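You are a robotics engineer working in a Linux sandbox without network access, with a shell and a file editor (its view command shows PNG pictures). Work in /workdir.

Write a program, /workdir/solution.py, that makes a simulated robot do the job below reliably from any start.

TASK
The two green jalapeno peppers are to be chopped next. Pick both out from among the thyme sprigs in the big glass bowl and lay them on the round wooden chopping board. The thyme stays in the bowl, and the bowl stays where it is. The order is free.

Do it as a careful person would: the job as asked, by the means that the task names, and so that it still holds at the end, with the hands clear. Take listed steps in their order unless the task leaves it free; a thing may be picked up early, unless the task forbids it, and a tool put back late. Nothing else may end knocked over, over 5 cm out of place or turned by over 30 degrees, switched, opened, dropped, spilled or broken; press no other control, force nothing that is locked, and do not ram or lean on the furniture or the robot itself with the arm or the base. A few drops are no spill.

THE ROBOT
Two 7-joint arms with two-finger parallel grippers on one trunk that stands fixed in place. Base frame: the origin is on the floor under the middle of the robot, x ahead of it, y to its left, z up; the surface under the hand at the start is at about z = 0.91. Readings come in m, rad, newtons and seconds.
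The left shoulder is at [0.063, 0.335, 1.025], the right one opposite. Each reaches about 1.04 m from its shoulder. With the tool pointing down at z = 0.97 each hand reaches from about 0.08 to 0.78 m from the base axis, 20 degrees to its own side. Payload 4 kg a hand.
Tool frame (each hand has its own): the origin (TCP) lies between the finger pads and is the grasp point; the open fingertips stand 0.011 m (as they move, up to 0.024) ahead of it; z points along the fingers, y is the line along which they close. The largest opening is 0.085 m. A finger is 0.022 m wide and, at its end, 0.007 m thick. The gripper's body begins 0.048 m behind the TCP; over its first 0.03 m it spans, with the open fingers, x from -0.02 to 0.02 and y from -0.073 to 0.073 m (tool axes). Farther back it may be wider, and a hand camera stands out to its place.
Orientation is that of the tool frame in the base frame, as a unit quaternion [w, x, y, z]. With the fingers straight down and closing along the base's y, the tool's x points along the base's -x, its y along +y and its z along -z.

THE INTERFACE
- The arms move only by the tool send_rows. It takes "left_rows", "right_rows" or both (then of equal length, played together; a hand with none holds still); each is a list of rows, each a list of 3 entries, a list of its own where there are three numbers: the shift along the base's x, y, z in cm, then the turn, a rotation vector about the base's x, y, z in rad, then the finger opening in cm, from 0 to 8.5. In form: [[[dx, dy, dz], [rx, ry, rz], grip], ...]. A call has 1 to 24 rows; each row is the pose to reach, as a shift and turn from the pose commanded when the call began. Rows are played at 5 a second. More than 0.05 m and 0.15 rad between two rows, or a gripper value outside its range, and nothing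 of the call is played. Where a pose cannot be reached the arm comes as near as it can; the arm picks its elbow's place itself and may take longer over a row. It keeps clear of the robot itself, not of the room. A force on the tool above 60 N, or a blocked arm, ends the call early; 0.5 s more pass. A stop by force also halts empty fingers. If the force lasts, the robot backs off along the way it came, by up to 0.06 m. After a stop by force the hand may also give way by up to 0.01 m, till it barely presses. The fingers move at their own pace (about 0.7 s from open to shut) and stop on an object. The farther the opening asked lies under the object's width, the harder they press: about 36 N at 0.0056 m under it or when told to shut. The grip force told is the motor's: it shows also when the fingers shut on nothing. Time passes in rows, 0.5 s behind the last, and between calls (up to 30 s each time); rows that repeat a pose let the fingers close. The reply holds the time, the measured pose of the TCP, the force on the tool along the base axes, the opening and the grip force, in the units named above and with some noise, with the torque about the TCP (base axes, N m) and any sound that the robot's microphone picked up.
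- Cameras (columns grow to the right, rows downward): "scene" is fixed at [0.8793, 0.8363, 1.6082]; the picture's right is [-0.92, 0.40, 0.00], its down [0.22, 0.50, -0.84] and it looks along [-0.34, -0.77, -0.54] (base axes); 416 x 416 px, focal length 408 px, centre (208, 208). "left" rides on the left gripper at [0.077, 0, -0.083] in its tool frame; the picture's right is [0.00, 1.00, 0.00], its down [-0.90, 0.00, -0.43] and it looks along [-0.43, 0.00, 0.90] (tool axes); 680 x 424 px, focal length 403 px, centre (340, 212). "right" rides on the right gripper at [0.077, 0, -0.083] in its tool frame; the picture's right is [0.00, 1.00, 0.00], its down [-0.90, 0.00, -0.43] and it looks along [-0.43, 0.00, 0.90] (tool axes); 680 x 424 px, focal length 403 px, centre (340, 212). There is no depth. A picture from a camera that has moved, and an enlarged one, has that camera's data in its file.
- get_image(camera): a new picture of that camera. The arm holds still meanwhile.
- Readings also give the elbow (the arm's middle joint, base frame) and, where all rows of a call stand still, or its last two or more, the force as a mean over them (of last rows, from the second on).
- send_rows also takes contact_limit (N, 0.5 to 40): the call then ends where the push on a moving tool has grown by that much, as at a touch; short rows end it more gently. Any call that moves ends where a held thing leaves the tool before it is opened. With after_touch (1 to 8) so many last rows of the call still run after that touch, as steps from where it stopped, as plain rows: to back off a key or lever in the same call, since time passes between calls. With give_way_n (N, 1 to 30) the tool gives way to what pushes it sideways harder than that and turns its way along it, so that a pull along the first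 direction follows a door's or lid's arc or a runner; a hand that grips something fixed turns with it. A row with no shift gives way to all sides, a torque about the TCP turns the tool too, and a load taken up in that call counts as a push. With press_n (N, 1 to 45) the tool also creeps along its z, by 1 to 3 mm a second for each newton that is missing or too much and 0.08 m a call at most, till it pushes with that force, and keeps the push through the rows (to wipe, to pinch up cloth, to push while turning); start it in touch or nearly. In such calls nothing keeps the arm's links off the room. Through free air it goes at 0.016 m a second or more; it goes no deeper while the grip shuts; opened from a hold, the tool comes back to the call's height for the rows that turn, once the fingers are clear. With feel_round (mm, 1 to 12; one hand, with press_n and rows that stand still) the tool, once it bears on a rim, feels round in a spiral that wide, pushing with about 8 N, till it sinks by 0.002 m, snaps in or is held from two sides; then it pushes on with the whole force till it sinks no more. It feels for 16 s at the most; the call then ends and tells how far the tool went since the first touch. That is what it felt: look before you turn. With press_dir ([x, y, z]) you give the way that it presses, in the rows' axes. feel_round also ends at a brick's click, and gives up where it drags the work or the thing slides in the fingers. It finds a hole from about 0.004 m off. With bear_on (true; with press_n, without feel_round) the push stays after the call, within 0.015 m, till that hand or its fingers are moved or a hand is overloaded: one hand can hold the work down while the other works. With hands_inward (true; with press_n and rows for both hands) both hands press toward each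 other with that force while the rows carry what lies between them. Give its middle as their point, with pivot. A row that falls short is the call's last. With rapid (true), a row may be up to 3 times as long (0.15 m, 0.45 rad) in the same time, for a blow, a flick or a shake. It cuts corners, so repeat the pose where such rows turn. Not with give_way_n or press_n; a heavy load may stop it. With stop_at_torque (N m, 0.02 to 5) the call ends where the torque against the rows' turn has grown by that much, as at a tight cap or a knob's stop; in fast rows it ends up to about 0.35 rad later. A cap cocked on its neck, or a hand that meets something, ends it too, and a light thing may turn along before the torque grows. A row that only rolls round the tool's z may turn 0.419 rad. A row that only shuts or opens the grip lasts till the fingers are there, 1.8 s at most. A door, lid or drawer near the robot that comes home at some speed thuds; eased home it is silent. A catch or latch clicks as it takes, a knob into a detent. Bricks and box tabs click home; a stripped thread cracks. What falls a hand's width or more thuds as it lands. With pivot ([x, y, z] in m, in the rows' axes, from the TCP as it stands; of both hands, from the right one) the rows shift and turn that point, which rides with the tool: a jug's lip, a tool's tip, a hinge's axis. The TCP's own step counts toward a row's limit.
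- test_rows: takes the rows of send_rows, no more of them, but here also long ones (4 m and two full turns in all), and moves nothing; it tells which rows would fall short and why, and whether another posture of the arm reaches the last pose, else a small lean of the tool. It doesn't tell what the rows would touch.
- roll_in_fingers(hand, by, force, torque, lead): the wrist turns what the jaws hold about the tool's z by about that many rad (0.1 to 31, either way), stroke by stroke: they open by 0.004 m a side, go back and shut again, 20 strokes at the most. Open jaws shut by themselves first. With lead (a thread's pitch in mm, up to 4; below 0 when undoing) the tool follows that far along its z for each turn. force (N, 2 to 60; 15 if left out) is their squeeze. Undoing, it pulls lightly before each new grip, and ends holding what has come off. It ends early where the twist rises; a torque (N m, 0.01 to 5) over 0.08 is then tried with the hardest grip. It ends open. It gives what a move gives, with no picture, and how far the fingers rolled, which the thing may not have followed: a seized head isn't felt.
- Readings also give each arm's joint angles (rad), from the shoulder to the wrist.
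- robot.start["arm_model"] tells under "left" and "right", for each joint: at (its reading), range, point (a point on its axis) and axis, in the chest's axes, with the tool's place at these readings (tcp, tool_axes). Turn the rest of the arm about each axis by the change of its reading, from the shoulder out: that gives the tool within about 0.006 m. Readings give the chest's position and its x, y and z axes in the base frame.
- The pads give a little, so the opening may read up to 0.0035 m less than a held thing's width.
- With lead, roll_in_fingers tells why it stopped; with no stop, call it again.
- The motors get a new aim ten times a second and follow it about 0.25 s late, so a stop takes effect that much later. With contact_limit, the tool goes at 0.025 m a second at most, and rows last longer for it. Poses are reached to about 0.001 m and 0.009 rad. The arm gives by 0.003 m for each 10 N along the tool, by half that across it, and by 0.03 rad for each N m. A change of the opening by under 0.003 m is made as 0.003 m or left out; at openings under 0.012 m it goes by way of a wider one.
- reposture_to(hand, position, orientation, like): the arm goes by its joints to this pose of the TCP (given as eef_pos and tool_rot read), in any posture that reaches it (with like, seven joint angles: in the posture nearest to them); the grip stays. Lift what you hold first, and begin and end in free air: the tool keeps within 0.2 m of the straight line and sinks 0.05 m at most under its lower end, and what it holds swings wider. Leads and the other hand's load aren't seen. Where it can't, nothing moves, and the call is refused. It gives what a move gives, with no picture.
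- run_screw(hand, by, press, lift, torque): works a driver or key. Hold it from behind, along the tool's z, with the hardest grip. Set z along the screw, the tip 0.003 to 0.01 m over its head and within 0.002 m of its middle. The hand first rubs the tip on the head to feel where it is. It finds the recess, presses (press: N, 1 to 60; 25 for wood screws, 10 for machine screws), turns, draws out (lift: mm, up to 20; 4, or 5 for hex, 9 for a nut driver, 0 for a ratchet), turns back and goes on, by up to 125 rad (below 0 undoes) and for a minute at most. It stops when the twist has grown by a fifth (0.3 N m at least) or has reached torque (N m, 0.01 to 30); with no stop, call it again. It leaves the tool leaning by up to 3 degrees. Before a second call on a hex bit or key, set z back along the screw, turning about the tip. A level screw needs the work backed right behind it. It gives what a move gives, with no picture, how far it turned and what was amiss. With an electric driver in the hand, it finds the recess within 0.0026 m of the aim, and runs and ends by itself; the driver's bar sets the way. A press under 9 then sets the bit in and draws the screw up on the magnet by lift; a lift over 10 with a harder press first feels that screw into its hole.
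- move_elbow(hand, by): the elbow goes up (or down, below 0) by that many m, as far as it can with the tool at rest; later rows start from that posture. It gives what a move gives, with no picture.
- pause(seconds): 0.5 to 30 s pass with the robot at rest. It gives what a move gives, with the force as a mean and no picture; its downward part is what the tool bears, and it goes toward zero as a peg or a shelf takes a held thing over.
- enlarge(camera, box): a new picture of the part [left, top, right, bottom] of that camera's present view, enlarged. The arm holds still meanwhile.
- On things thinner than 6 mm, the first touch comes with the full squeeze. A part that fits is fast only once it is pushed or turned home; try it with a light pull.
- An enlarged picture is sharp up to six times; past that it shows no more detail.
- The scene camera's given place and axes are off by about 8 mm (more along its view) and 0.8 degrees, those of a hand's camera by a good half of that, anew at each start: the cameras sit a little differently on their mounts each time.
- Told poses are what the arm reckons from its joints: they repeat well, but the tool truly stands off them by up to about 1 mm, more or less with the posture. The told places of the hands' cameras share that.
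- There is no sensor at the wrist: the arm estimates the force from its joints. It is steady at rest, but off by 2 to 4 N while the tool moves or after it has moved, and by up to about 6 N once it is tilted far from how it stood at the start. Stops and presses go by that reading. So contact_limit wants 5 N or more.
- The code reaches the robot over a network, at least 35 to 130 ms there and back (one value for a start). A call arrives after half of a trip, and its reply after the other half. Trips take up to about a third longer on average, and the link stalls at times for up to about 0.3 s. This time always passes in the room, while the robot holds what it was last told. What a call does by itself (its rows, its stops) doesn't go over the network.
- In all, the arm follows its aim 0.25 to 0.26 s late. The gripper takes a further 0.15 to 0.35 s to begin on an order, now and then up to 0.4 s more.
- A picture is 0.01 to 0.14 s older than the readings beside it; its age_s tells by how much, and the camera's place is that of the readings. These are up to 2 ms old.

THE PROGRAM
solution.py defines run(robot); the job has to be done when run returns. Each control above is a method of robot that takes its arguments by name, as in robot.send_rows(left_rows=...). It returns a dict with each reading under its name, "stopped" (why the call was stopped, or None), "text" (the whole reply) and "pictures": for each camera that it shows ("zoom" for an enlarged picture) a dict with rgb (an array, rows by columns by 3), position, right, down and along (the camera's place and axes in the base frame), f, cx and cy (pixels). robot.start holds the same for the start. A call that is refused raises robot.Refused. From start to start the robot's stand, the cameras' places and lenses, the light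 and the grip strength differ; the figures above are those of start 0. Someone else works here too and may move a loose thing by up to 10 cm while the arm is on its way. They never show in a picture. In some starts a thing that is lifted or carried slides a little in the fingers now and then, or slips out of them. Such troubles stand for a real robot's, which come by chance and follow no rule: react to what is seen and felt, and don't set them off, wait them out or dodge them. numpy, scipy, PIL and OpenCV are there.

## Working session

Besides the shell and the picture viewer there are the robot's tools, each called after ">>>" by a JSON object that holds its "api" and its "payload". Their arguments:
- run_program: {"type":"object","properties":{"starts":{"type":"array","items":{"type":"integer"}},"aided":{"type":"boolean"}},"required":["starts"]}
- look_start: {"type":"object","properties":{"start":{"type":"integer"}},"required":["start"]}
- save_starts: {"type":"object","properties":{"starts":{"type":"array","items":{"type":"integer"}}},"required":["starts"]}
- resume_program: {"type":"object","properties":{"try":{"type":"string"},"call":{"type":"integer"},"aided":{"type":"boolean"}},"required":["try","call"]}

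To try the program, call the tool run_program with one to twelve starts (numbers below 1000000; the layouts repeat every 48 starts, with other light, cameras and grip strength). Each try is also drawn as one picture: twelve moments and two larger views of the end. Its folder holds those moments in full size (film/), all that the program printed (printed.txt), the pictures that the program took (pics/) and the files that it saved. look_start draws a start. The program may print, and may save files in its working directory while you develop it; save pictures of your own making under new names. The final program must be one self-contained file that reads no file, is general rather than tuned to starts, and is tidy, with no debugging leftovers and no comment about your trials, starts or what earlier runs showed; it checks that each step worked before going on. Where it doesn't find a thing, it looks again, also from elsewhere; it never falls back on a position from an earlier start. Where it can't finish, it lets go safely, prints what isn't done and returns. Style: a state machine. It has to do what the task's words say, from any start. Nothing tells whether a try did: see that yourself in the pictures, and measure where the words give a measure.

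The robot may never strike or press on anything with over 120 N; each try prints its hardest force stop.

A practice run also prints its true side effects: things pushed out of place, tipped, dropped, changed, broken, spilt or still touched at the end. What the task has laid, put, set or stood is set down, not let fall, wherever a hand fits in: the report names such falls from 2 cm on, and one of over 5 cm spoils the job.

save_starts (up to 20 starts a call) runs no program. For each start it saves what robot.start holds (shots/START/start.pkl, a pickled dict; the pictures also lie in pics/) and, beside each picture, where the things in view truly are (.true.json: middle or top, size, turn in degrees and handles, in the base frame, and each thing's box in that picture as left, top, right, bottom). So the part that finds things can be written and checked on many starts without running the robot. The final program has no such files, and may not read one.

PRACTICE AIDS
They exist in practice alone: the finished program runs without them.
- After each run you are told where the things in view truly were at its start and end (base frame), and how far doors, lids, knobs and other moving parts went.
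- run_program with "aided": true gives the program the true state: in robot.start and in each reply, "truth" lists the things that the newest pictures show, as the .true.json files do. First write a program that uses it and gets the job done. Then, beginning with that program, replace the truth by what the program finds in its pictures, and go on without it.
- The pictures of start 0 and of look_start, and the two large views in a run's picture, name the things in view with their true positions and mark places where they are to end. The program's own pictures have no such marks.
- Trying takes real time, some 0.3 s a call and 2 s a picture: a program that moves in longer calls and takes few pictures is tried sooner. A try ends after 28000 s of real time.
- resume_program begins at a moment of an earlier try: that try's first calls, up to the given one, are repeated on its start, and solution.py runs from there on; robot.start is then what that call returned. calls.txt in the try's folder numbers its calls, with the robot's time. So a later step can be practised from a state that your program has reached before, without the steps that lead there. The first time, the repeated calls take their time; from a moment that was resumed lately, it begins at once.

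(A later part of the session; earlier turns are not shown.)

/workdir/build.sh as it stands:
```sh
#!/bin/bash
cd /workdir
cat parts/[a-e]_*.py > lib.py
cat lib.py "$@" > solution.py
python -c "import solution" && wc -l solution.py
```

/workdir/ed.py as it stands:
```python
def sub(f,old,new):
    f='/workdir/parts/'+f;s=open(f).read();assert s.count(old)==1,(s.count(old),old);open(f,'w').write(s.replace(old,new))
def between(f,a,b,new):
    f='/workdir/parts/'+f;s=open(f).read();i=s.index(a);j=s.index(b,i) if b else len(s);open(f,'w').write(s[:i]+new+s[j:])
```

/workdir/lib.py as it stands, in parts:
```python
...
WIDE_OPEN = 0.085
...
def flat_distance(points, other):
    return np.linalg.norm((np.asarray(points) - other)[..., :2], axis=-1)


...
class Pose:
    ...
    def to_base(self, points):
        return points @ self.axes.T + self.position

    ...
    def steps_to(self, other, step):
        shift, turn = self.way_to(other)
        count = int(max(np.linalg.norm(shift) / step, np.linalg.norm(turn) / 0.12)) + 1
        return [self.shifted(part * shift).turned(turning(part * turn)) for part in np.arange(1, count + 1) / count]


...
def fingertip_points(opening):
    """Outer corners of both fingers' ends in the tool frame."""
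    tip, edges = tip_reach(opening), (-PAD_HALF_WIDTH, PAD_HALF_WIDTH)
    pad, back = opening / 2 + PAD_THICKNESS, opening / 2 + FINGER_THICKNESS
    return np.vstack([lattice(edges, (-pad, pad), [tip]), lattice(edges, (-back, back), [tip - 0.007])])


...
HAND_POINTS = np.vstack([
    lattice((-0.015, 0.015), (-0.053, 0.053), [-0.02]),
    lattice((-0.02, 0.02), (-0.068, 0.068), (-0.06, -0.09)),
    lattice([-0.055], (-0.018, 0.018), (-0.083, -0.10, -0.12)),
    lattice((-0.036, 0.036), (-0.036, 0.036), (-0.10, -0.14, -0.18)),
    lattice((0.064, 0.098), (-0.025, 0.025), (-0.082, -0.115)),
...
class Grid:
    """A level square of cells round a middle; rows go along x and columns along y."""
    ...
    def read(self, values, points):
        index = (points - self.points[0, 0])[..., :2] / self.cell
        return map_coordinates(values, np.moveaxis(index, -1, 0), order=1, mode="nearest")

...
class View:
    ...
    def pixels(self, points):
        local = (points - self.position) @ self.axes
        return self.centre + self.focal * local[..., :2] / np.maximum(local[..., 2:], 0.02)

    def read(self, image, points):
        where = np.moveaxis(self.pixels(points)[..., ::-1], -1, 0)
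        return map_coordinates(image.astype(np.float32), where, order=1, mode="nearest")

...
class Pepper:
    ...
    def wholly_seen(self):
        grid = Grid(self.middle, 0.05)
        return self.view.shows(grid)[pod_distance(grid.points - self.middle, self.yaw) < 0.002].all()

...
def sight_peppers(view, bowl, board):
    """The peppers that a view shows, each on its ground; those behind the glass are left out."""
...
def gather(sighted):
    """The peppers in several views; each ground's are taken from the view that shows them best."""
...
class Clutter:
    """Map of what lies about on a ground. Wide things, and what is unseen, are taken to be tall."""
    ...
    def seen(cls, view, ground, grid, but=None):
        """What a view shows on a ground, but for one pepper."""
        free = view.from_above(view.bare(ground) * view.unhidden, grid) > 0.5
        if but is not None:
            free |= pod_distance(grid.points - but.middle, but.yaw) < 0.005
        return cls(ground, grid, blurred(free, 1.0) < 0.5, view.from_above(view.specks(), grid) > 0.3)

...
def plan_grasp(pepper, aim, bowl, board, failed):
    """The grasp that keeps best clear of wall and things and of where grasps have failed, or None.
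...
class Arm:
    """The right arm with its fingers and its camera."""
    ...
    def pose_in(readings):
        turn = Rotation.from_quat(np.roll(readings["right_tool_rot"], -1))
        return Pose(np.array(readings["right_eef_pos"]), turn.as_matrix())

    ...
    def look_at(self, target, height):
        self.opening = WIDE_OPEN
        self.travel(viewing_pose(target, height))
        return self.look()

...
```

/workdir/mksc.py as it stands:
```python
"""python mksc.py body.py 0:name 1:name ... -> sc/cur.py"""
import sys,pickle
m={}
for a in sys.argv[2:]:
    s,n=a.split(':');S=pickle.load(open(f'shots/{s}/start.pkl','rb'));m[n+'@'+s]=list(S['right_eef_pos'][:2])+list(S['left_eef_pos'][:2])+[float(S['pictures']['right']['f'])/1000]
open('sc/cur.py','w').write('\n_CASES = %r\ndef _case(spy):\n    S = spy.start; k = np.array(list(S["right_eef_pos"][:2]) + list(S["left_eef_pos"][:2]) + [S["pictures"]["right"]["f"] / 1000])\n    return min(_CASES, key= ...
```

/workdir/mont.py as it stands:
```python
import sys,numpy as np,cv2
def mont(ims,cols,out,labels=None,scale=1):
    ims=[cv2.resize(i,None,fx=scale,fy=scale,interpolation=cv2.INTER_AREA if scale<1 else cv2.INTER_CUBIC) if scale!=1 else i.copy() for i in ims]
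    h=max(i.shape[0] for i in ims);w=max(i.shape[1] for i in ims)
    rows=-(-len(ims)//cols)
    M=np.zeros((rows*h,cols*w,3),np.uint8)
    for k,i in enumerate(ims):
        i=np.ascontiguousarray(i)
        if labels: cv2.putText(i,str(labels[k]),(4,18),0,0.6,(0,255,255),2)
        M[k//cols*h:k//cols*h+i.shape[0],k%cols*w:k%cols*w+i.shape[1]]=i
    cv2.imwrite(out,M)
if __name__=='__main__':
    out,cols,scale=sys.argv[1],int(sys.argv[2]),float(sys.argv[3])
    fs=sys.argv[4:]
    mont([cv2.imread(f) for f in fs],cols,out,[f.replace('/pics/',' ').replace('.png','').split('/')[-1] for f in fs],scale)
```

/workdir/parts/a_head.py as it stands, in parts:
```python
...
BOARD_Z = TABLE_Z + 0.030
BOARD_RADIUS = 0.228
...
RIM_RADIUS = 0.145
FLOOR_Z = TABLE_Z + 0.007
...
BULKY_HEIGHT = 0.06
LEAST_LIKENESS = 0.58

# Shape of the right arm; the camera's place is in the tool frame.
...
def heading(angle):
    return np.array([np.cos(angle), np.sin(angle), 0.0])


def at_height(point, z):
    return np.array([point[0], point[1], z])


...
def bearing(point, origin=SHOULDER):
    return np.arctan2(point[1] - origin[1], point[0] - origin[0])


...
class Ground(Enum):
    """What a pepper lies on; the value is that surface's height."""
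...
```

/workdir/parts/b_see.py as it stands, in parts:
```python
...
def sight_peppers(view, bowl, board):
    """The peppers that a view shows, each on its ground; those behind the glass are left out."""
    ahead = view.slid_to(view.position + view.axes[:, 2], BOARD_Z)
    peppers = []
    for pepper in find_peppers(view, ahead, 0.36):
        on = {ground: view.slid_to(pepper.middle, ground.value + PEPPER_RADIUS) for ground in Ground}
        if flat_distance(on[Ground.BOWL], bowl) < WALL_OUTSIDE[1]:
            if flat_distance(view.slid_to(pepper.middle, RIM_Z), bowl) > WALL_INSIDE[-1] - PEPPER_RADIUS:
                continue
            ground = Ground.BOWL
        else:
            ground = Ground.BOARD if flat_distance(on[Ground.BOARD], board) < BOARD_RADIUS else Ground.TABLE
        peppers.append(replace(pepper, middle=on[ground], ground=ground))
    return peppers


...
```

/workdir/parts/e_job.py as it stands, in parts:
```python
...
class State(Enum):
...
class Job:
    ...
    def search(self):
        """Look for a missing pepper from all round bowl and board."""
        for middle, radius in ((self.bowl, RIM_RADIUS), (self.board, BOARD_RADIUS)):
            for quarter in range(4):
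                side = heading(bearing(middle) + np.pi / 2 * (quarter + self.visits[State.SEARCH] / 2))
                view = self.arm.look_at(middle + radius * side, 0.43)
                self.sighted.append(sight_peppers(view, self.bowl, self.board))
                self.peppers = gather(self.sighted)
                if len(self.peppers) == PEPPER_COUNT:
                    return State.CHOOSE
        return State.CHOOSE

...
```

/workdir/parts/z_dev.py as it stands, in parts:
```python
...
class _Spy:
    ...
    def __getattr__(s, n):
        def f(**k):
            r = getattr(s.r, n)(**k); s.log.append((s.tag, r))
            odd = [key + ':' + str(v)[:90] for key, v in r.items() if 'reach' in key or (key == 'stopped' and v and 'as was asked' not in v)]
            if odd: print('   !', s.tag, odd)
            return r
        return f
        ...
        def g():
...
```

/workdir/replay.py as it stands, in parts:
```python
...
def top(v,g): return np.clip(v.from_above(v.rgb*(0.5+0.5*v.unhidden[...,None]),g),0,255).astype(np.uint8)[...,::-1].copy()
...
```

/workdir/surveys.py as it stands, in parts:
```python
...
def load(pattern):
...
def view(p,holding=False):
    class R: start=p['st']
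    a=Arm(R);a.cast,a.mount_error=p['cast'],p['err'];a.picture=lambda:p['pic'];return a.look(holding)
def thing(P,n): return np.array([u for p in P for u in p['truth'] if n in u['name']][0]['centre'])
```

>>> {"api": "run_program", "payload": {"starts": [4,5,9,12,13,16], "aided": true}}

```text
start 4: the program ran to its end; ended at 137 s after 101 calls; force stops 0; side effects: none; picture: runs/019_start4/film.png
truly, at the start (base frame, m): jalapeno pepper middle [0.757, -0.18, 0.931], turned -78.0 degrees; round chopping board middle [0.636, 0.2, 0.925], turned -155.0 degrees; jalapeno pepper middle [0.701, -0.179, 0.93], turned -19.0 degrees; peeled onion middle [0.522, 0.113, 0.966], turned -89.0 degrees; green onion trimming middle [0.46, 0.006, 0.912], turned -55.0 degrees; garlic chip middle [0.606, 0.116, 0.942], turned -72.0 degrees; dishwasher program dial middle [0.383, 0.25, 0.777], turned to 0.0 degrees (shut 0.0, open 240.0); dishwasher start button middle [0.392, -0.03, 0.771], slid to -0.0 (shut 0.0, open 0.002); dishwasher power button middle [0.392, 0.31, 0.771], slid to -0.0 (shut 0.0, open 0.002); onion peel middle [0.555, -0.468, 0.958], turned -18.0 degrees; onion peel middle [0.54, -0.461, 0.93], turned -90.0 degrees; green onion trimming middle [0.563, -0.446, 0.916], turned -10.0 degrees; onion peel middle [0.57, -0.459, 0.934], turned -17.0 degrees; glass mixing bowl middle [0.739, -0.148, 0.96], turned -90.0 degrees; scrap tub middle [0.575, -0.465, 0.952], turned -90.0 degrees
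truly, at the end (base frame, m): jalapeno pepper middle [0.726, 0.161, 0.953], turned -94.0 degrees; round chopping board middle [0.636, 0.2, 0.925], turned -155.0 degrees; jalapeno pepper middle [0.811, 0.19, 0.953], turned 91.0 degrees; peeled onion middle [0.522, 0.113, 0.966], turned -89.0 degrees; garlic chip middle [0.606, 0.116, 0.942], turned -72.0 degrees; silicone spatula middle [0.475, 0.5, 0.916], turned 70.0 degrees; green onion trimming middle [0.46, 0.006, 0.912], turned -55.0 degrees; salt shaker middle [0.6, 0.585, 0.954], turned -90.0 degrees; thyme sprig middle [0.754, -0.1, 0.932], turned 4.0 degrees; glass mixing bowl middle [0.739, -0.148, 0.96], turned -90.0 degrees; thyme sprig middle [0.769, -0.115, 0.942], turned 1.0 degrees; dishwasher power button middle [0.392, 0.31, 0.771], slid to -0.0 (shut 0.0, open 0.002); thyme sprig middle [0.768, -0.12, 0.93], turned 1.0 degrees; thyme sprig middle [0.776, -0.131, 0.943], turned -4.0 degrees; dishwasher program dial middle [0.383, 0.25, 0.777], turned to 0.0 degrees (shut 0.0, open 240.0)
truly, parts that move: dishwasher program dial turns from 0 (shut) to 240 (open) degrees: 0 at the start, 0 to 0 on the way, 0 at the end; dishwasher start button slides from 0 (shut) to 2 (open) mm: -0 at the start, -0 to -0 on the way, -0 at the end; dishwasher power button slides from 0 (shut) to 2 (open) mm: -0 at the start, -0 to -0 on the way, -0 at the end
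Both peppers lie on the chopping board.
<rim> choose(BOWL c0.9 r6) grip(12N) DROP carry[a pepper slipped out of the fingers] choose(BOWL c0.9 r8) grip(11N) carry lay(-1mm) choose(BOARD c1.5 r20) grip(8N) carry lay(-2mm) verify t=137

start 5: the program ran to its end; ended at 173 s after 125 calls; force stops 0; side effects: none; picture: runs/019_start5/film.png
truly, at the start (base frame, m): jalapeno pepper middle [0.757, -0.23, 0.931], turned -78.0 degrees; round chopping board middle [0.636, 0.15, 0.925], turned -155.0 degrees; jalapeno pepper middle [0.701, -0.229, 0.93], turned -19.0 degrees; peeled onion middle [0.522, 0.063, 0.966], turned -89.0 degrees; green onion trimming middle [0.46, -0.044, 0.912], turned -55.0 degrees; garlic chip middle [0.606, 0.066, 0.942], turned -72.0 degrees; dishwasher program dial middle [0.383, 0.2, 0.777], turned to 0.0 degrees (shut 0.0, open 240.0)
truly, at the end (base frame, m): jalapeno pepper middle [0.718, 0.112, 0.953], turned -93.0 degrees; round chopping board middle [0.636, 0.15, 0.925], turned -155.0 degrees; jalapeno pepper middle [0.487, -0.18, 0.922], turned -20.0 degrees; silicone spatula middle [0.475, 0.45, 0.916], turned 70.0 degrees; peeled onion middle [0.522, 0.063, 0.966], turned -89.0 degrees; salt shaker middle [0.6, 0.535, 0.954], turned -90.0 degrees; garlic chip middle [0.606, 0.066, 0.942], turned -72.0 degrees; hob front left knob middle [0.54, 0.665, 0.93], turned to 0.0 degrees (shut 0.0, open 160.0); butter pat middle [0.734, 0.476, 0.923]; saucer middle [0.735, 0.495, 0.92], turned -90.0 degrees
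truly, parts that move: dishwasher program dial turns from 0 (shut) to 240 (open) degrees: 0 at the start, 0 to 0 on the way, 0 at the end; dishwasher start button slides from 0 (shut) to 2 (open) mm: -0 at the start, -0 to -0 on the way, -0 at the end; hob front left knob turns from 0 (shut) to 160 (open) degrees: 0 at the start, 0 to 0 on the way, 0 at the end
Not done: 1 of 2 peppers were last seen on the board; None.
<counter> choose(BOWL c0.5 r6) grip(11N) DROP lift[a pepper slipped out of the fingers] search choose(BOWL c0.6 r10) grip(10N) carry lay(-2mm) search choose[a pepper was not found] search choose[a pepper was not found] t=173

start 9: the program ran to its end; ended at 179 s after 124 calls; force stops 0; side effects: none; picture: runs/019_start9/film.png
truly, at the start (base frame, m): jalapeno pepper middle [0.757, -0.18, 0.931], turned -78.0 degrees; round chopping board middle [0.636, 0.2, 0.925], turned -155.0 degrees; jalapeno pepper middle [0.701, -0.179, 0.93], turned -19.0 degrees; peeled onion middle [0.522, 0.113, 0.966], turned -89.0 degrees; green onion trimming middle [0.46, 0.006, 0.912], turned -55.0 degrees; garlic chip middle [0.606, 0.116, 0.942], turned -72.0 degrees; dishwasher program dial middle [0.383, 0.25, 0.777], turned to 0.0 degrees (shut 0.0, open 240.0); dishwasher start button middle [0.392, -0.03, 0.771], slid to -0.0 (shut 0.0, open 0.002); dishwasher power button middle [0.392, 0.31, 0.771], slid to -0.0 (shut 0.0, open 0.002); onion peel middle [0.555, -0.468, 0.958], turned -18.0 degrees; onion peel middle [0.54, -0.461, 0.93], turned -90.0 degrees; green onion trimming middle [0.563, -0.446, 0.916], turned -10.0 degrees; glass mixing bowl middle [0.739, -0.148, 0.96], turned -90.0 degrees
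truly, at the end (base frame, m): jalapeno pepper middle [0.718, 0.16, 0.953], turned -82.0 degrees; round chopping board middle [0.636, 0.2, 0.925], turned -155.0 degrees; jalapeno pepper middle [0.709, 0.068, 0.952], turned 14.0 degrees; peeled onion middle [0.522, 0.113, 0.966], turned -89.0 degrees; garlic chip middle [0.606, 0.116, 0.942], turned -72.0 degrees; silicone spatula middle [0.475, 0.5, 0.916], turned 70.0 degrees; green onion trimming middle [0.46, 0.006, 0.912], turned -55.0 degrees; salt shaker middle [0.6, 0.585, 0.954], turned -90.0 degrees; glass mixing bowl middle [0.739, -0.148, 0.96], turned -90.0 degrees; thyme sprig middle [0.754, -0.1, 0.932], turned 4.0 degrees; thyme sprig middle [0.769, -0.115, 0.942], turned 1.0 degrees; dishwasher power button middle [0.392, 0.31, 0.771], slid to -0.0 (shut 0.0, open 0.002); thyme sprig middle [0.768, -0.12, 0.93], turned 1.0 degrees; thyme sprig middle [0.776, -0.132, 0.943], turned -4.0 degrees; dishwasher program dial middle [0.383, 0.25, 0.777], turned to 0.0 degrees (shut 0.0, open 240.0)
truly, parts that move: dishwasher program dial turns from 0 (shut) to 240 (open) degrees: 0 at the start, 0 to 0 on the way, 0 at the end; dishwasher start button slides from 0 (shut) to 2 (open) mm: -0 at the start, -0 to -0 on the way, -0 at the end; dishwasher power button slides from 0 (shut) to 2 (open) mm: -0 at the start, -0 to -0 on the way, -0 at the end
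Both peppers lie on the chopping board.
<far> choose(BOWL c0.9 r6) grip(12N) DROP lift[a pepper slipped out of the fingers] search choose(BOWL c0.9 r7) grip(9N) carry lay(-2mm) search choose(TABLE c2.6 r5) grip(12N) carry lay(-1mm) verify t=179

start 12: the program ran to its end; ended at 141 s after 101 calls; force stops 0; side effects: none; picture: runs/019_start12/film.png
truly, at the start (base frame, m): jalapeno pepper middle [0.757, -0.13, 0.931], turned -78.0 degrees; round chopping board middle [0.636, 0.25, 0.925], turned -155.0 degrees; jalapeno pepper middle [0.701, -0.129, 0.93], turned -19.0 degrees; peeled onion middle [0.522, 0.163, 0.966], turned -89.0 degrees; green onion trimming middle [0.46, 0.056, 0.912], turned -55.0 degrees; garlic chip middle [0.606, 0.166, 0.942], turned -72.0 degrees; onion peel middle [0.555, -0.418, 0.958], turned -18.0 degrees; onion peel middle [0.54, -0.411, 0.93], turned -90.0 degrees; green onion trimming middle [0.563, -0.396, 0.916], turned -10.0 degrees; onion peel middle [0.57, -0.409, 0.934], turned -17.0 degrees; scrap tub middle [0.575, -0.415, 0.952], turned -90.0 degrees; dishwasher start button middle [0.392, 0.02, 0.771], slid to -0.0 (shut 0.0, open 0.002); onion peel middle [0.562, -0.423, 0.938], turned -49.0 degrees; dishwasher program dial middle [0.383, 0.3, 0.777], turned to 0.0 degrees (shut 0.0, open 240.0); onion peel middle [0.572, -0.441, 0.965], turned 88.0 degrees; onion peel middle [0.593, -0.437, 0.949], turned 20.0 degrees
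truly, at the end (base frame, m): jalapeno pepper middle [0.719, 0.206, 0.952], turned -91.0 degrees; round chopping board middle [0.636, 0.25, 0.925], turned -155.0 degrees; jalapeno pepper middle [0.8, 0.198, 0.953], turned 30.0 degrees; peeled onion middle [0.522, 0.163, 0.966], turned -89.0 degrees; garlic chip middle [0.606, 0.166, 0.942], turned -72.0 degrees; silicone spatula middle [0.475, 0.55, 0.916], turned 70.0 degrees; green onion trimming middle [0.46, 0.056, 0.912], turned -55.0 degrees; glass mixing bowl middle [0.739, -0.098, 0.96], turned -90.0 degrees; thyme sprig middle [0.754, -0.05, 0.932], turned 4.0 degrees; salt shaker middle [0.6, 0.635, 0.954], turned -90.0 degrees; thyme sprig middle [0.769, -0.065, 0.942], turned 1.0 degrees; dishwasher power button middle [0.392, 0.36, 0.771], slid to -0.0 (shut 0.0, open 0.002); thyme sprig middle [0.768, -0.07, 0.93], turned 1.0 degrees; thyme sprig middle [0.776, -0.081, 0.943], turned -4.0 degrees; dishwasher program dial middle [0.383, 0.3, 0.777], turned to 0.0 degrees (shut 0.0, open 240.0); thyme sprig middle [0.774, -0.102, 0.943], turned -16.0 degrees
truly, parts that move: dishwasher start button slides from 0 (shut) to 2 (open) mm: -0 at the start, -0 to -0 on the way, -0 at the end; dishwasher program dial turns from 0 (shut) to 240 (open) degrees: 0 at the start, 0 to 0 on the way, 0 at the end; dishwasher power button slides from 0 (shut) to 2 (open) mm: -0 at the start, -0 to -0 on the way, -0 at the end
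Both peppers lie on the chopping board.
<rim> choose(BOWL c1.2 r6) grip(12N) DROP carry[a pepper slipped out of the fingers] choose(BOWL c1.2 r8) grip(12N) carry lay(-1mm) choose(BOARD c1.5 r16) grip(8N) carry lay(-2mm) verify t=140

start 13: the program ran to its end; ended at 170 s after 125 calls; force stops 0; side effects: none; picture: runs/019_start13/film.png
truly, at the start (base frame, m): jalapeno pepper middle [0.707, -0.18, 0.931], turned -78.0 degrees; round chopping board middle [0.586, 0.2, 0.925], turned -155.0 degrees; jalapeno pepper middle [0.651, -0.179, 0.93], turned -19.0 degrees; peeled onion middle [0.472, 0.113, 0.966], turned -89.0 degrees; green onion trimming middle [0.41, 0.006, 0.912], turned -55.0 degrees; garlic chip middle [0.556, 0.116, 0.942], turned -72.0 degrees; onion peel middle [0.522, -0.491, 0.965], turned 89.0 degrees; onion peel middle [0.505, -0.468, 0.958], turned -18.0 degrees; onion peel middle [0.491, -0.461, 0.93], turned -90.0 degrees; onion peel middle [0.512, -0.473, 0.938], turned -49.0 degrees; onion peel middle [0.519, -0.498, 0.93], turned 6.0 degrees; scrap tub middle [0.525, -0.465, 0.952], turned -90.0 degrees; onion peel middle [0.543, -0.487, 0.949], turned 20.0 degrees; onion peel middle [0.52, -0.459, 0.934], turned -17.0 degrees; onion peel middle [0.554, -0.471, 0.933], turned -86.0 degrees; dishwasher program dial middle [0.333, 0.25, 0.777], turned to 0.0 degrees (shut 0.0, open 240.0)
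truly, at the end (base frame, m): jalapeno pepper middle [0.672, 0.171, 0.953], turned -102.0 degrees; round chopping board middle [0.586, 0.2, 0.925], turned -155.0 degrees; jalapeno pepper middle [0.43, -0.128, 0.922], turned -19.0 degrees; silicone spatula middle [0.425, 0.5, 0.916], turned 70.0 degrees; peeled onion middle [0.472, 0.113, 0.966], turned -89.0 degrees; salt shaker middle [0.55, 0.585, 0.954], turned -90.0 degrees; garlic chip middle [0.556, 0.116, 0.942], turned -72.0 degrees; hob front left knob middle [0.49, 0.715, 0.93], turned to 0.0 degrees (shut 0.0, open 160.0); butter pat middle [0.684, 0.526, 0.923]; dishwasher program dial middle [0.333, 0.25, 0.777], turned to 0.0 degrees (shut 0.0, open 240.0)
truly, parts that move: dishwasher program dial turns from 0 (shut) to 240 (open) degrees: 0 at the start, 0 to 0 on the way, 0 at the end; hob front left knob turns from 0 (shut) to 160 (open) degrees: 0 at the start, 0 to 0 on the way, 0 at the end
Not done: 1 of 2 peppers were last seen on the board; None.
<counter> choose(BOWL c0.7 r5) grip(11N) DROP lift[a pepper slipped out of the fingers] search choose(BOWL c0.6 r10) grip(9N) carry lay(-2mm) search choose[a pepper was not found] search choose[a pepper was not found] t=170

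start 16: the program ran to its end; ended at 97 s after 73 calls; force stops 0; side effects: jalapeno was dropped, not set down; jalapeno pepper was let fall 7 cm into its place; picture: runs/019_start16/film.png
truly, at the start (base frame, m): jalapeno pepper middle [0.807, -0.18, 0.931], turned -78.0 degrees; round chopping board middle [0.686, 0.2, 0.925], turned -155.0 degrees; jalapeno pepper middle [0.751, -0.179, 0.93], turned -19.0 degrees; peeled onion middle [0.572, 0.113, 0.966], turned -89.0 degrees; green onion trimming middle [0.51, 0.006, 0.912], turned -55.0 degrees; garlic chip middle [0.656, 0.116, 0.942], turned -72.0 degrees; dishwasher start button middle [0.442, -0.03, 0.771], slid to -0.0 (shut 0.0, open 0.002); dishwasher program dial middle [0.433, 0.25, 0.777], turned to 0.0 degrees (shut 0.0, open 240.0)
truly, at the end (base frame, m): jalapeno pepper middle [0.77, 0.151, 0.952], turned -77.0 degrees; round chopping board middle [0.686, 0.2, 0.925], turned -155.0 degrees; jalapeno pepper middle [0.738, 0.006, 0.952], turned 23.0 degrees; peeled onion middle [0.572, 0.113, 0.966], turned -89.0 degrees; garlic chip middle [0.656, 0.116, 0.942], turned -72.0 degrees; silicone spatula middle [0.525, 0.5, 0.916], turned 70.0 degrees; green onion trimming middle [0.51, 0.006, 0.912], turned -55.0 degrees; glass mixing bowl middle [0.789, -0.148, 0.96], turned -90.0 degrees; thyme sprig middle [0.804, -0.1, 0.932], turned 4.0 degrees; salt shaker middle [0.65, 0.585, 0.954], turned -90.0 degrees; thyme sprig middle [0.819, -0.115, 0.942], turned 1.0 degrees; thyme sprig middle [0.818, -0.12, 0.93], turned 1.0 degrees; thyme sprig middle [0.826, -0.132, 0.943], turned -4.0 degrees; dishwasher power button middle [0.442, 0.31, 0.771], slid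 to -0.0 (shut 0.0, open 0.002); thyme sprig middle [0.824, -0.152, 0.943], turned -15.0 degrees
truly, parts that move: dishwasher start button slides from 0 (shut) to 2 (open) mm: -0 at the start, -0 to -0 on the way, -0 at the end; dishwasher program dial turns from 0 (shut) to 240 (open) degrees: 0 at the start, 0 to 0 on the way, 0 at the end; dishwasher power button slides from 0 (shut) to 2 (open) mm: -0 at the start, -0 to -0 on the way, -0 at the end
   ! grip ['stopped:stopped in row 2 (right hand): the held thing left the tool; the commanded pose is now the']
Both peppers lie on the chopping board.
<rim> choose(BOWL c1.2 r6) grip(14N) DROP carry[a pepper slipped out of the fingers] choose(BOWL c1.2 r9) grip(13N) carry lay(-1mm) verify t=97
```

```bash
cd /workdir && cat > t20.py <<'E'
from surveys import *
from mont import mont
from replay import top,draw
ims=[];lab=[]
for d,P in load('runs/019_start5'):
    b=at_height(thing(P,'board'),BOARD_Z);w=at_height(thing(P,'mixing'),FLOOR_Z)
    for p in [p for p in P if p['tag']=='search'][:16]:
        v=view(p);Q=[q for q in sight_peppers(v,w,b) if q.ground is Ground.TABLE]
        print(p['i'],v.position.round(2),[(q.middle.round(3).tolist(),round(float(q.likeness),2),q.wholly_seen()) for q in Q],v.pixels(np.array([.487,-.18,.922])).round())
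        if len(ims)<4: ims.append(cv2.resize(p['pic']['rgb'][...,::-1],(480,300)));lab.append(str(p['i']))
for d,P in load('runs/019_start16'):
    b=at_height(thing(P,'board'),BOARD_Z);w=at_height(thing(P,'mixing'),FLOOR_Z)
    S=[p for p in P if p['tag']=='survey'][-3:]
    for q in gather([sight_peppers(view(p),w,b) for p in S]):
        G=plan_grasp(q,b,w,b,[]);print(q.middle,q.ground,q.yaw,G and (G.room,G.cost))
        cl=Clutter.seen(q.view,q.ground,Grid(q.middle,.14),but=q);g=Grid(q.middle,.14,.001);im=top(q.view,g)
        m=(cl.grid.read(cl.from_things,g.points)<0).astype(np.uint8);cv2.drawContours(im,cv2.findContours(m,cv2.RETR_LIST,1)[0],-1,(255,0,0),1)
        ims.append(cv2.copyMakeBorder(im,0,19,0,199,0));lab.append('16')
mont(ims,3,'v/a.png',lab)
E
python t20.py
```

```text
41 [ 0.76 -0.1   1.35] [([1.104, -0.251, 0.923], 0.72, np.False_), ([1.126, -0.281, 0.923], 0.63, np.False_)] [328. 574.]
43 [ 0.62 -0.12  1.35] [([0.491, -0.18, 0.923], 0.74, np.True_)] [346. 349.]
45 [ 0.66 -0.32  1.35] [([0.493, -0.18, 0.923], 0.75, np.False_)] [203. 367.]
47 [ 0.79 -0.29  1.35] [] [202. 595.]
49 [0.56 0.26 1.37] [] [654. 906.]
51 [0.41 0.16 1.37] [] [577. 428.]
53 [ 0.61 -0.08  1.37] [([0.491, -0.18, 0.923], 0.74, np.True_)] [375. 350.]
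55 [0.73 0.05 1.37] [] [441. 791.]
87 [ 0.7  -0.06  1.35] [] [363. 454.]
89 [ 0.59 -0.23  1.35] [([0.492, -0.181, 0.923], 0.73, np.True_), ([0.571, -0.57, 0.923], 0.6, np.False_)] [275. 300.]
91 [ 0.75 -0.34  1.35] [([0.759, -0.636, 0.923], 0.63, np.True_)] [183. 479.]
93 [ 0.79 -0.19  1.35] [([1.111, -0.24, 0.923], 0.73, np.True_), ([1.14, -0.26, 0.923], 0.68, np.False_)] [263. 636.]
95 [0.45 0.27 1.37] [] [623. 645.]
97 [ 0.46 -0.    1.37] [] [481. 296.]
99 [ 0.72 -0.05  1.37] [([1.109, -0.243, 0.923], 0.72, np.True_), ([1.138, -0.263, 0.923], 0.69, np.False_)] [367. 536.]
101 [0.66 0.17 1.37] [] [ 582. 1000.]
[0.77259165 0.14266029 0.953     ] Ground.BOARD -1.371641531983796 (np.float64(0.013431605202717547), np.float64(1.2910326448581448))
[0.74404533 0.0080817  0.953     ] Ground.BOARD 0.3896868193565777 None
```

View /workdir/v/a.png

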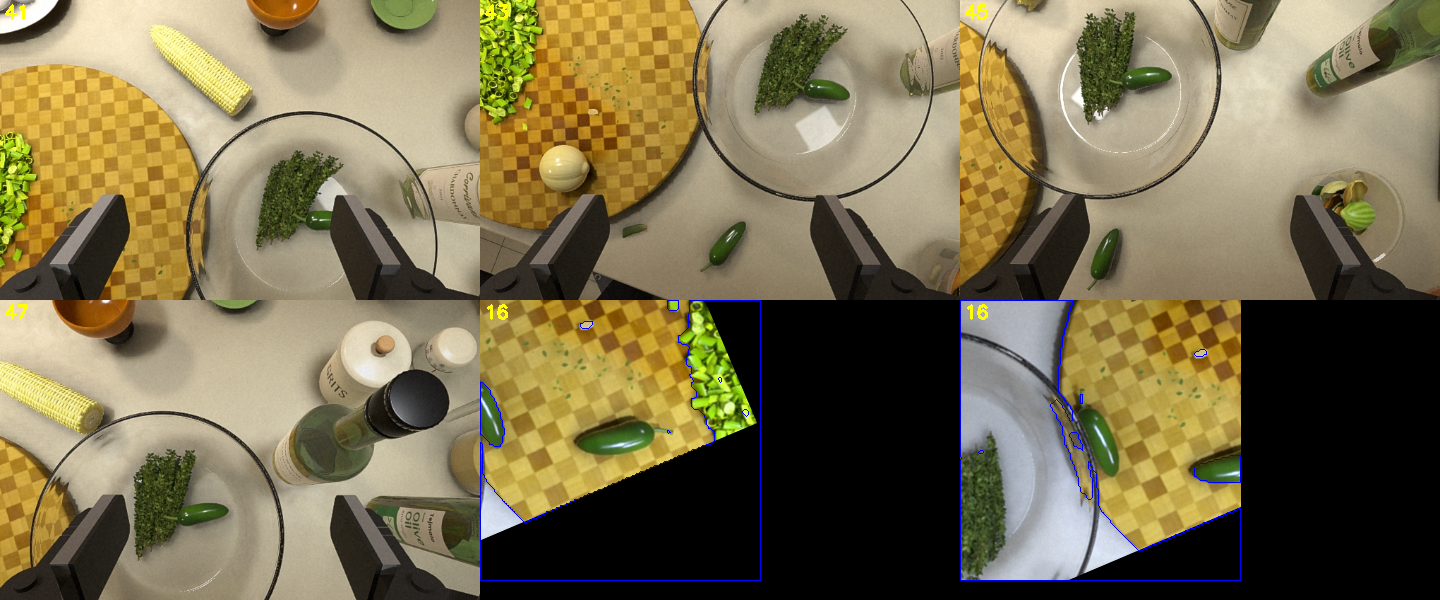

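```bash
cd /workdir && cat > clear.py <<'E'
import pickle,sys,numpy as np
from lib import *
for d in sys.argv[1:]:
    L=pickle.load(open(d+'/log.pkl','rb'));T={}
    for tag,r in L:
        for u in r.get('truth',[]):
            if 'centre' in u and 'size' in u and u['centre'][2]+u['size'][2]/2>1.03: T[u['name']]=u
    o=[]
    for n,u in T.items():
        c=np.array(u['centre']);top=c[2]+u['size'][2]/2;best=(9,'')
        poses=[(t,Arm.pose_in(r)) for t,r in L if 'right_eef_pos' in r]
        for (_,a),(t,b) in zip(poses,poses[1:]):
            for p in a.steps_to(b,.02):
                P=p.to_base(np.vstack([HAND_POINTS,fingertip_points(WIDE_OPEN)]))
                g=np.hypot(np.maximum(flat_distance(P,c)-u['size'][0]/2,0),np.maximum(P[:,2]-top,0)).min()
                best=min(best,(round(g,3),t))
        o.append((best,n,c[:2].tolist(),round(top,3)))
    print(d,[(float(x[0][0]),x[0][1])+x[1:3]+(float(x[3]),) for x in sorted(o)[:3]])
E
python clear.py runs/019_start5 runs/019_start9 runs/019_start13 runs/017_start31 runs/017_start30
```

```text
runs/019_start5 [(0.0, 'lay', 'jalapeno pepper', [0.708, 0.112], 1.056), (0.038, 'search', 'white wine bottle', [0.845, -0.375], 1.206), (0.054, 'search', 'lid', [0.845, -0.375], 1.209)]
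runs/019_start9 [(0.0, 'carry', 'jalapeno pepper', [0.694, 0.074], 1.048), (0.039, 'lift', 'olive oil bottle', [0.77, -0.46], 1.198), (0.039, 'search', 'white wine bottle', [0.845, -0.325], 1.206)]
runs/019_start13 [(0.0, 'carry', 'jalapeno pepper', [0.663, 0.17], 1.054), (0.028, 'search', 'white wine bottle', [0.795, -0.325], 1.206), (0.044, 'search', 'lid', [0.795, -0.325], 1.209)]
runs/017_start31 [(0.0, 'carry', 'jalapeno pepper', [0.755, 0.064], 1.058), (0.081, 'grip', 'white wine bottle', [0.895, -0.325], 1.206), (0.102, 'grip', 'lid', [0.895, -0.325], 1.209)]
runs/017_start30 [(0.0, 'carry', 'jalapeno pepper', [0.713, 0.027], 1.058), (0.059, 'grip', 'white wine bottle', [0.845, -0.375], 1.206), (0.166, 'approach', 'olive oil bottle', [0.77, -0.51], 1.198)]
```

```bash
cd /workdir && python - <<'E'
from ed import *
between('e_job.py','''            for quarter in range(4):''','''                self.sighted.append(''','''            for angle in np.pi / 4 * (np.arange(8) + self.visits[State.SEARCH] / 2):
                view = self.arm.look_at(middle + radius * heading(bearing(middle) + angle), 0.48)
''')
sub('b_see.py','''    """The peppers that a view shows, each on its ground; those behind the glass are left out."""''','''    """The peppers that a view shows in and round bowl and board, each on its ground, unless behind the glass."""''')
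sub('b_see.py','''        else:
            ground = Ground.BOARD if flat_distance(on[Ground.BOARD], board) < BOARD_RADIUS else Ground.TABLE
''','''        elif flat_distance(on[Ground.BOARD], board) < BOARD_RADIUS:
            ground = Ground.BOARD
        elif min(flat_distance([bowl, board], on[Ground.TABLE]) - (RIM_RADIUS, BOARD_RADIUS)) < FARTHEST_ROLL:
            ground = Ground.TABLE
        else:
            continue
''')
sub('a_head.py','LEAST_LIKENESS = 0.58\n','FARTHEST_ROLL = 0.16\nLEAST_LIKENESS = 0.58\n')
E
python - <<'E'
import pickle,glob,numpy as np
for d in sorted(glob.glob('/workdir/runs/0*')):
    try: L=pickle.load(open(d+'/log.pkl','rb'))
    except Exception: continue
    first={};mv={}
    for x in L:
        r=x[1] if isinstance(x,tuple) and isinstance(x[1],dict) else x[-1] if isinstance(x,tuple) else x
        for u in (r.get('truth') or []) if isinstance(r,dict) else []:
            if 'centre' in u and 'jala' not in u['name']:
                k=(u['name'],tuple(u.get('size',())));c=np.array(u['centre']);first.setdefault(k,[])
                if not first[k] : first[k].append(c)
                dd=min(np.linalg.norm(c-f) for f in first[k])
                if dd>.012: mv[k[0]]=round(float(dd),3)
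    if mv: print(d[14:],mv)
E
```

```text
004_start0 {'onion peel': 0.042, 'green onion trimming': 0.041}
004_start1 {'onion peel': 0.043}
004_start10 {'onion peel': 0.029}
004_start11 {'onion peel': 0.03}
004_start2 {'onion peel': 0.03}
004_start3 {'onion peel': 0.042, 'green onion trimming': 0.041}
004_start4 {'onion peel': 0.042}
004_start5 {'onion peel': 0.042}
004_start6 {'onion peel': 0.042}
004_start7 {'onion peel': 0.043, 'green onion trimming': 0.041}
004_start8 {'onion peel': 0.042}
004_start9 {'onion peel': 0.042, 'green onion trimming': 0.041}
006_start10 {'onion peel': 0.029}
007_start18 {'onion peel': 0.042, 'green onion trimming': 0.041}
008_start1 {'onion peel': 0.043, 'green onion trimming': 0.041}
008_start3 {'onion peel': 0.045}
008_start5 {'onion peel': 0.03}
008_start7 {'onion peel': 0.043, 'green onion trimming': 0.041}
011_start12 {'onion peel': 0.043, 'green onion trimming': 0.041}
011_start13 {'onion peel': 0.042}
011_start14 {'onion peel': 0.03}
011_start15 {'onion peel': 0.03}
011_start16 {'onion peel': 0.042, 'green onion trimming': 0.041}
011_start21 {'onion peel': 0.03, 'green onion trimming': 0.041}
011_start29 {'onion peel': 0.042, 'green onion trimming': 0.041}
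011_start7 {'onion peel': 0.043, 'green onion trimming': 0.041}
013_start17 {'onion peel': 0.03, 'green onion trimming': 0.041}
013_start19 {'onion peel': 0.042, 'green onion trimming': 0.041}
013_start20 {'onion peel': 0.03}
013_start22 {'onion peel': 0.043, 'green onion trimming': 0.041}
013_start23 {'onion peel': 0.042, 'green onion trimming': 0.041}
013_start24 {'onion peel': 0.042, 'green onion trimming': 0.041}
013_start25 {'onion peel': 0.042}
013_start26 {'onion peel': 0.042, 'green onion trimming': 0.041}
013_start27 {'onion peel': 0.042, 'green onion trimming': 0.041}
013_start28 {'onion peel': 0.03}
013_start30 {'onion peel': 0.042, 'green onion trimming': 0.041}
013_start31 {'onion peel': 0.043, 'green onion trimming': 0.041}
014_start12 {'onion peel': 0.043, 'green onion trimming': 0.041}
014_start24 {'onion peel': 0.042, 'green onion trimming': 0.041}
014_start28 {'onion peel': 0.03}
014_start30 {'onion peel': 0.042, 'green onion trimming': 0.041, 'garlic chip': 0.03}
015_start18 {'onion peel': 0.03}
015_start23 {'onion peel': 0.03, 'green onion trimming': 0.041}
015_start28 {'onion peel': 0.042, 'round chopping board': 0.021, 'garlic chip': 0.022, 'peeled onion': 0.031}
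015_start8 {'onion peel': 0.045}
016_start19 {'onion peel': 0.03, 'green onion trimming': 0.041}
016_start22 {'onion peel': 0.043, 'green onion trimming': 0.041}
016_start27 {'onion peel': 0.042, 'green onion trimming': 0.041}
016_start30 {'onion peel': 0.043, 'green onion trimming': 0.041, 'garlic chip': 0.017}
017_start23 {'onion peel': 0.042, 'green onion trimming': 0.041}
017_start24 {'onion peel': 0.042, 'green onion trimming': 0.041}
017_start27 {'onion peel': 0.042, 'green onion trimming': 0.041}
017_start30 {'onion peel': 0.043, 'green onion trimming': 0.041}
017_start31 {'onion peel': 0.043, 'green onion trimming': 0.041}
017_start32 {'onion peel': 0.042, 'green onion trimming': 0.041}
017_start33 {'onion peel': 0.042}
017_start36 {'onion peel': 0.043, 'green onion trimming': 0.041}
018_start0 {'onion peel': 0.042, 'green onion trimming': 0.041}
018_start1 {'onion peel': 0.042, 'green onion trimming': 0.041}
018_start10 {'onion peel': 0.029, 'thyme sprig': 0.012}
018_start11 {'onion peel': 0.042, 'green onion trimming': 0.041}
018_start2 {'onion peel': 0.03, 'green onion trimming': 0.041}
018_start3 {'onion peel': 0.045}
018_start4 {'onion peel': 0.042}
018_start5 {'onion peel': 0.03}
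018_start6 {'onion peel': 0.042, 'green onion trimming': 0.041}
018_start7 {'onion peel': 0.043, 'green onion trimming': 0.041}
018_start8 {'onion peel': 0.045}
018_start9 {'onion peel': 0.042, 'green onion trimming': 0.041}
019_start12 {'onion peel': 0.043, 'green onion trimming': 0.041}
019_start13 {'onion peel': 0.042}
019_start16 {'onion peel': 0.042, 'green onion trimming': 0.041}
019_start4 {'onion peel': 0.042}
019_start5 {'onion peel': 0.042}
019_start9 {'onion peel': 0.049, 'green onion trimming': 0.034, 'scrap tub': 0.021}
```

```bash
cd /workdir && cat sc/slip.py > sc/misc.py && cat >> sc/misc.py <<'E'
    if case == 'blind':
        def gi(**k):
            r = _Spy.__getattr__(spy, 'get_image')(**k)
            if k['camera'] == 'scene': r['pictures']['scene']['rgb'] = r['pictures']['scene']['rgb'] * 0
            return r
        spy.get_image = gi
    if case == 'back':
        ra = rides_along; once = []
        def f(a, b): once.append(1); return len(once) in (1, 3) or ra(a, b)
        globals()['rides_along'] = f
E
python mksc.py sc/misc.py 13:counter 17:blind 21:blind 20:back 26:back && ./build.sh parts/z_dev.py sc/cur.py
```

```text
1142 solution.py
```

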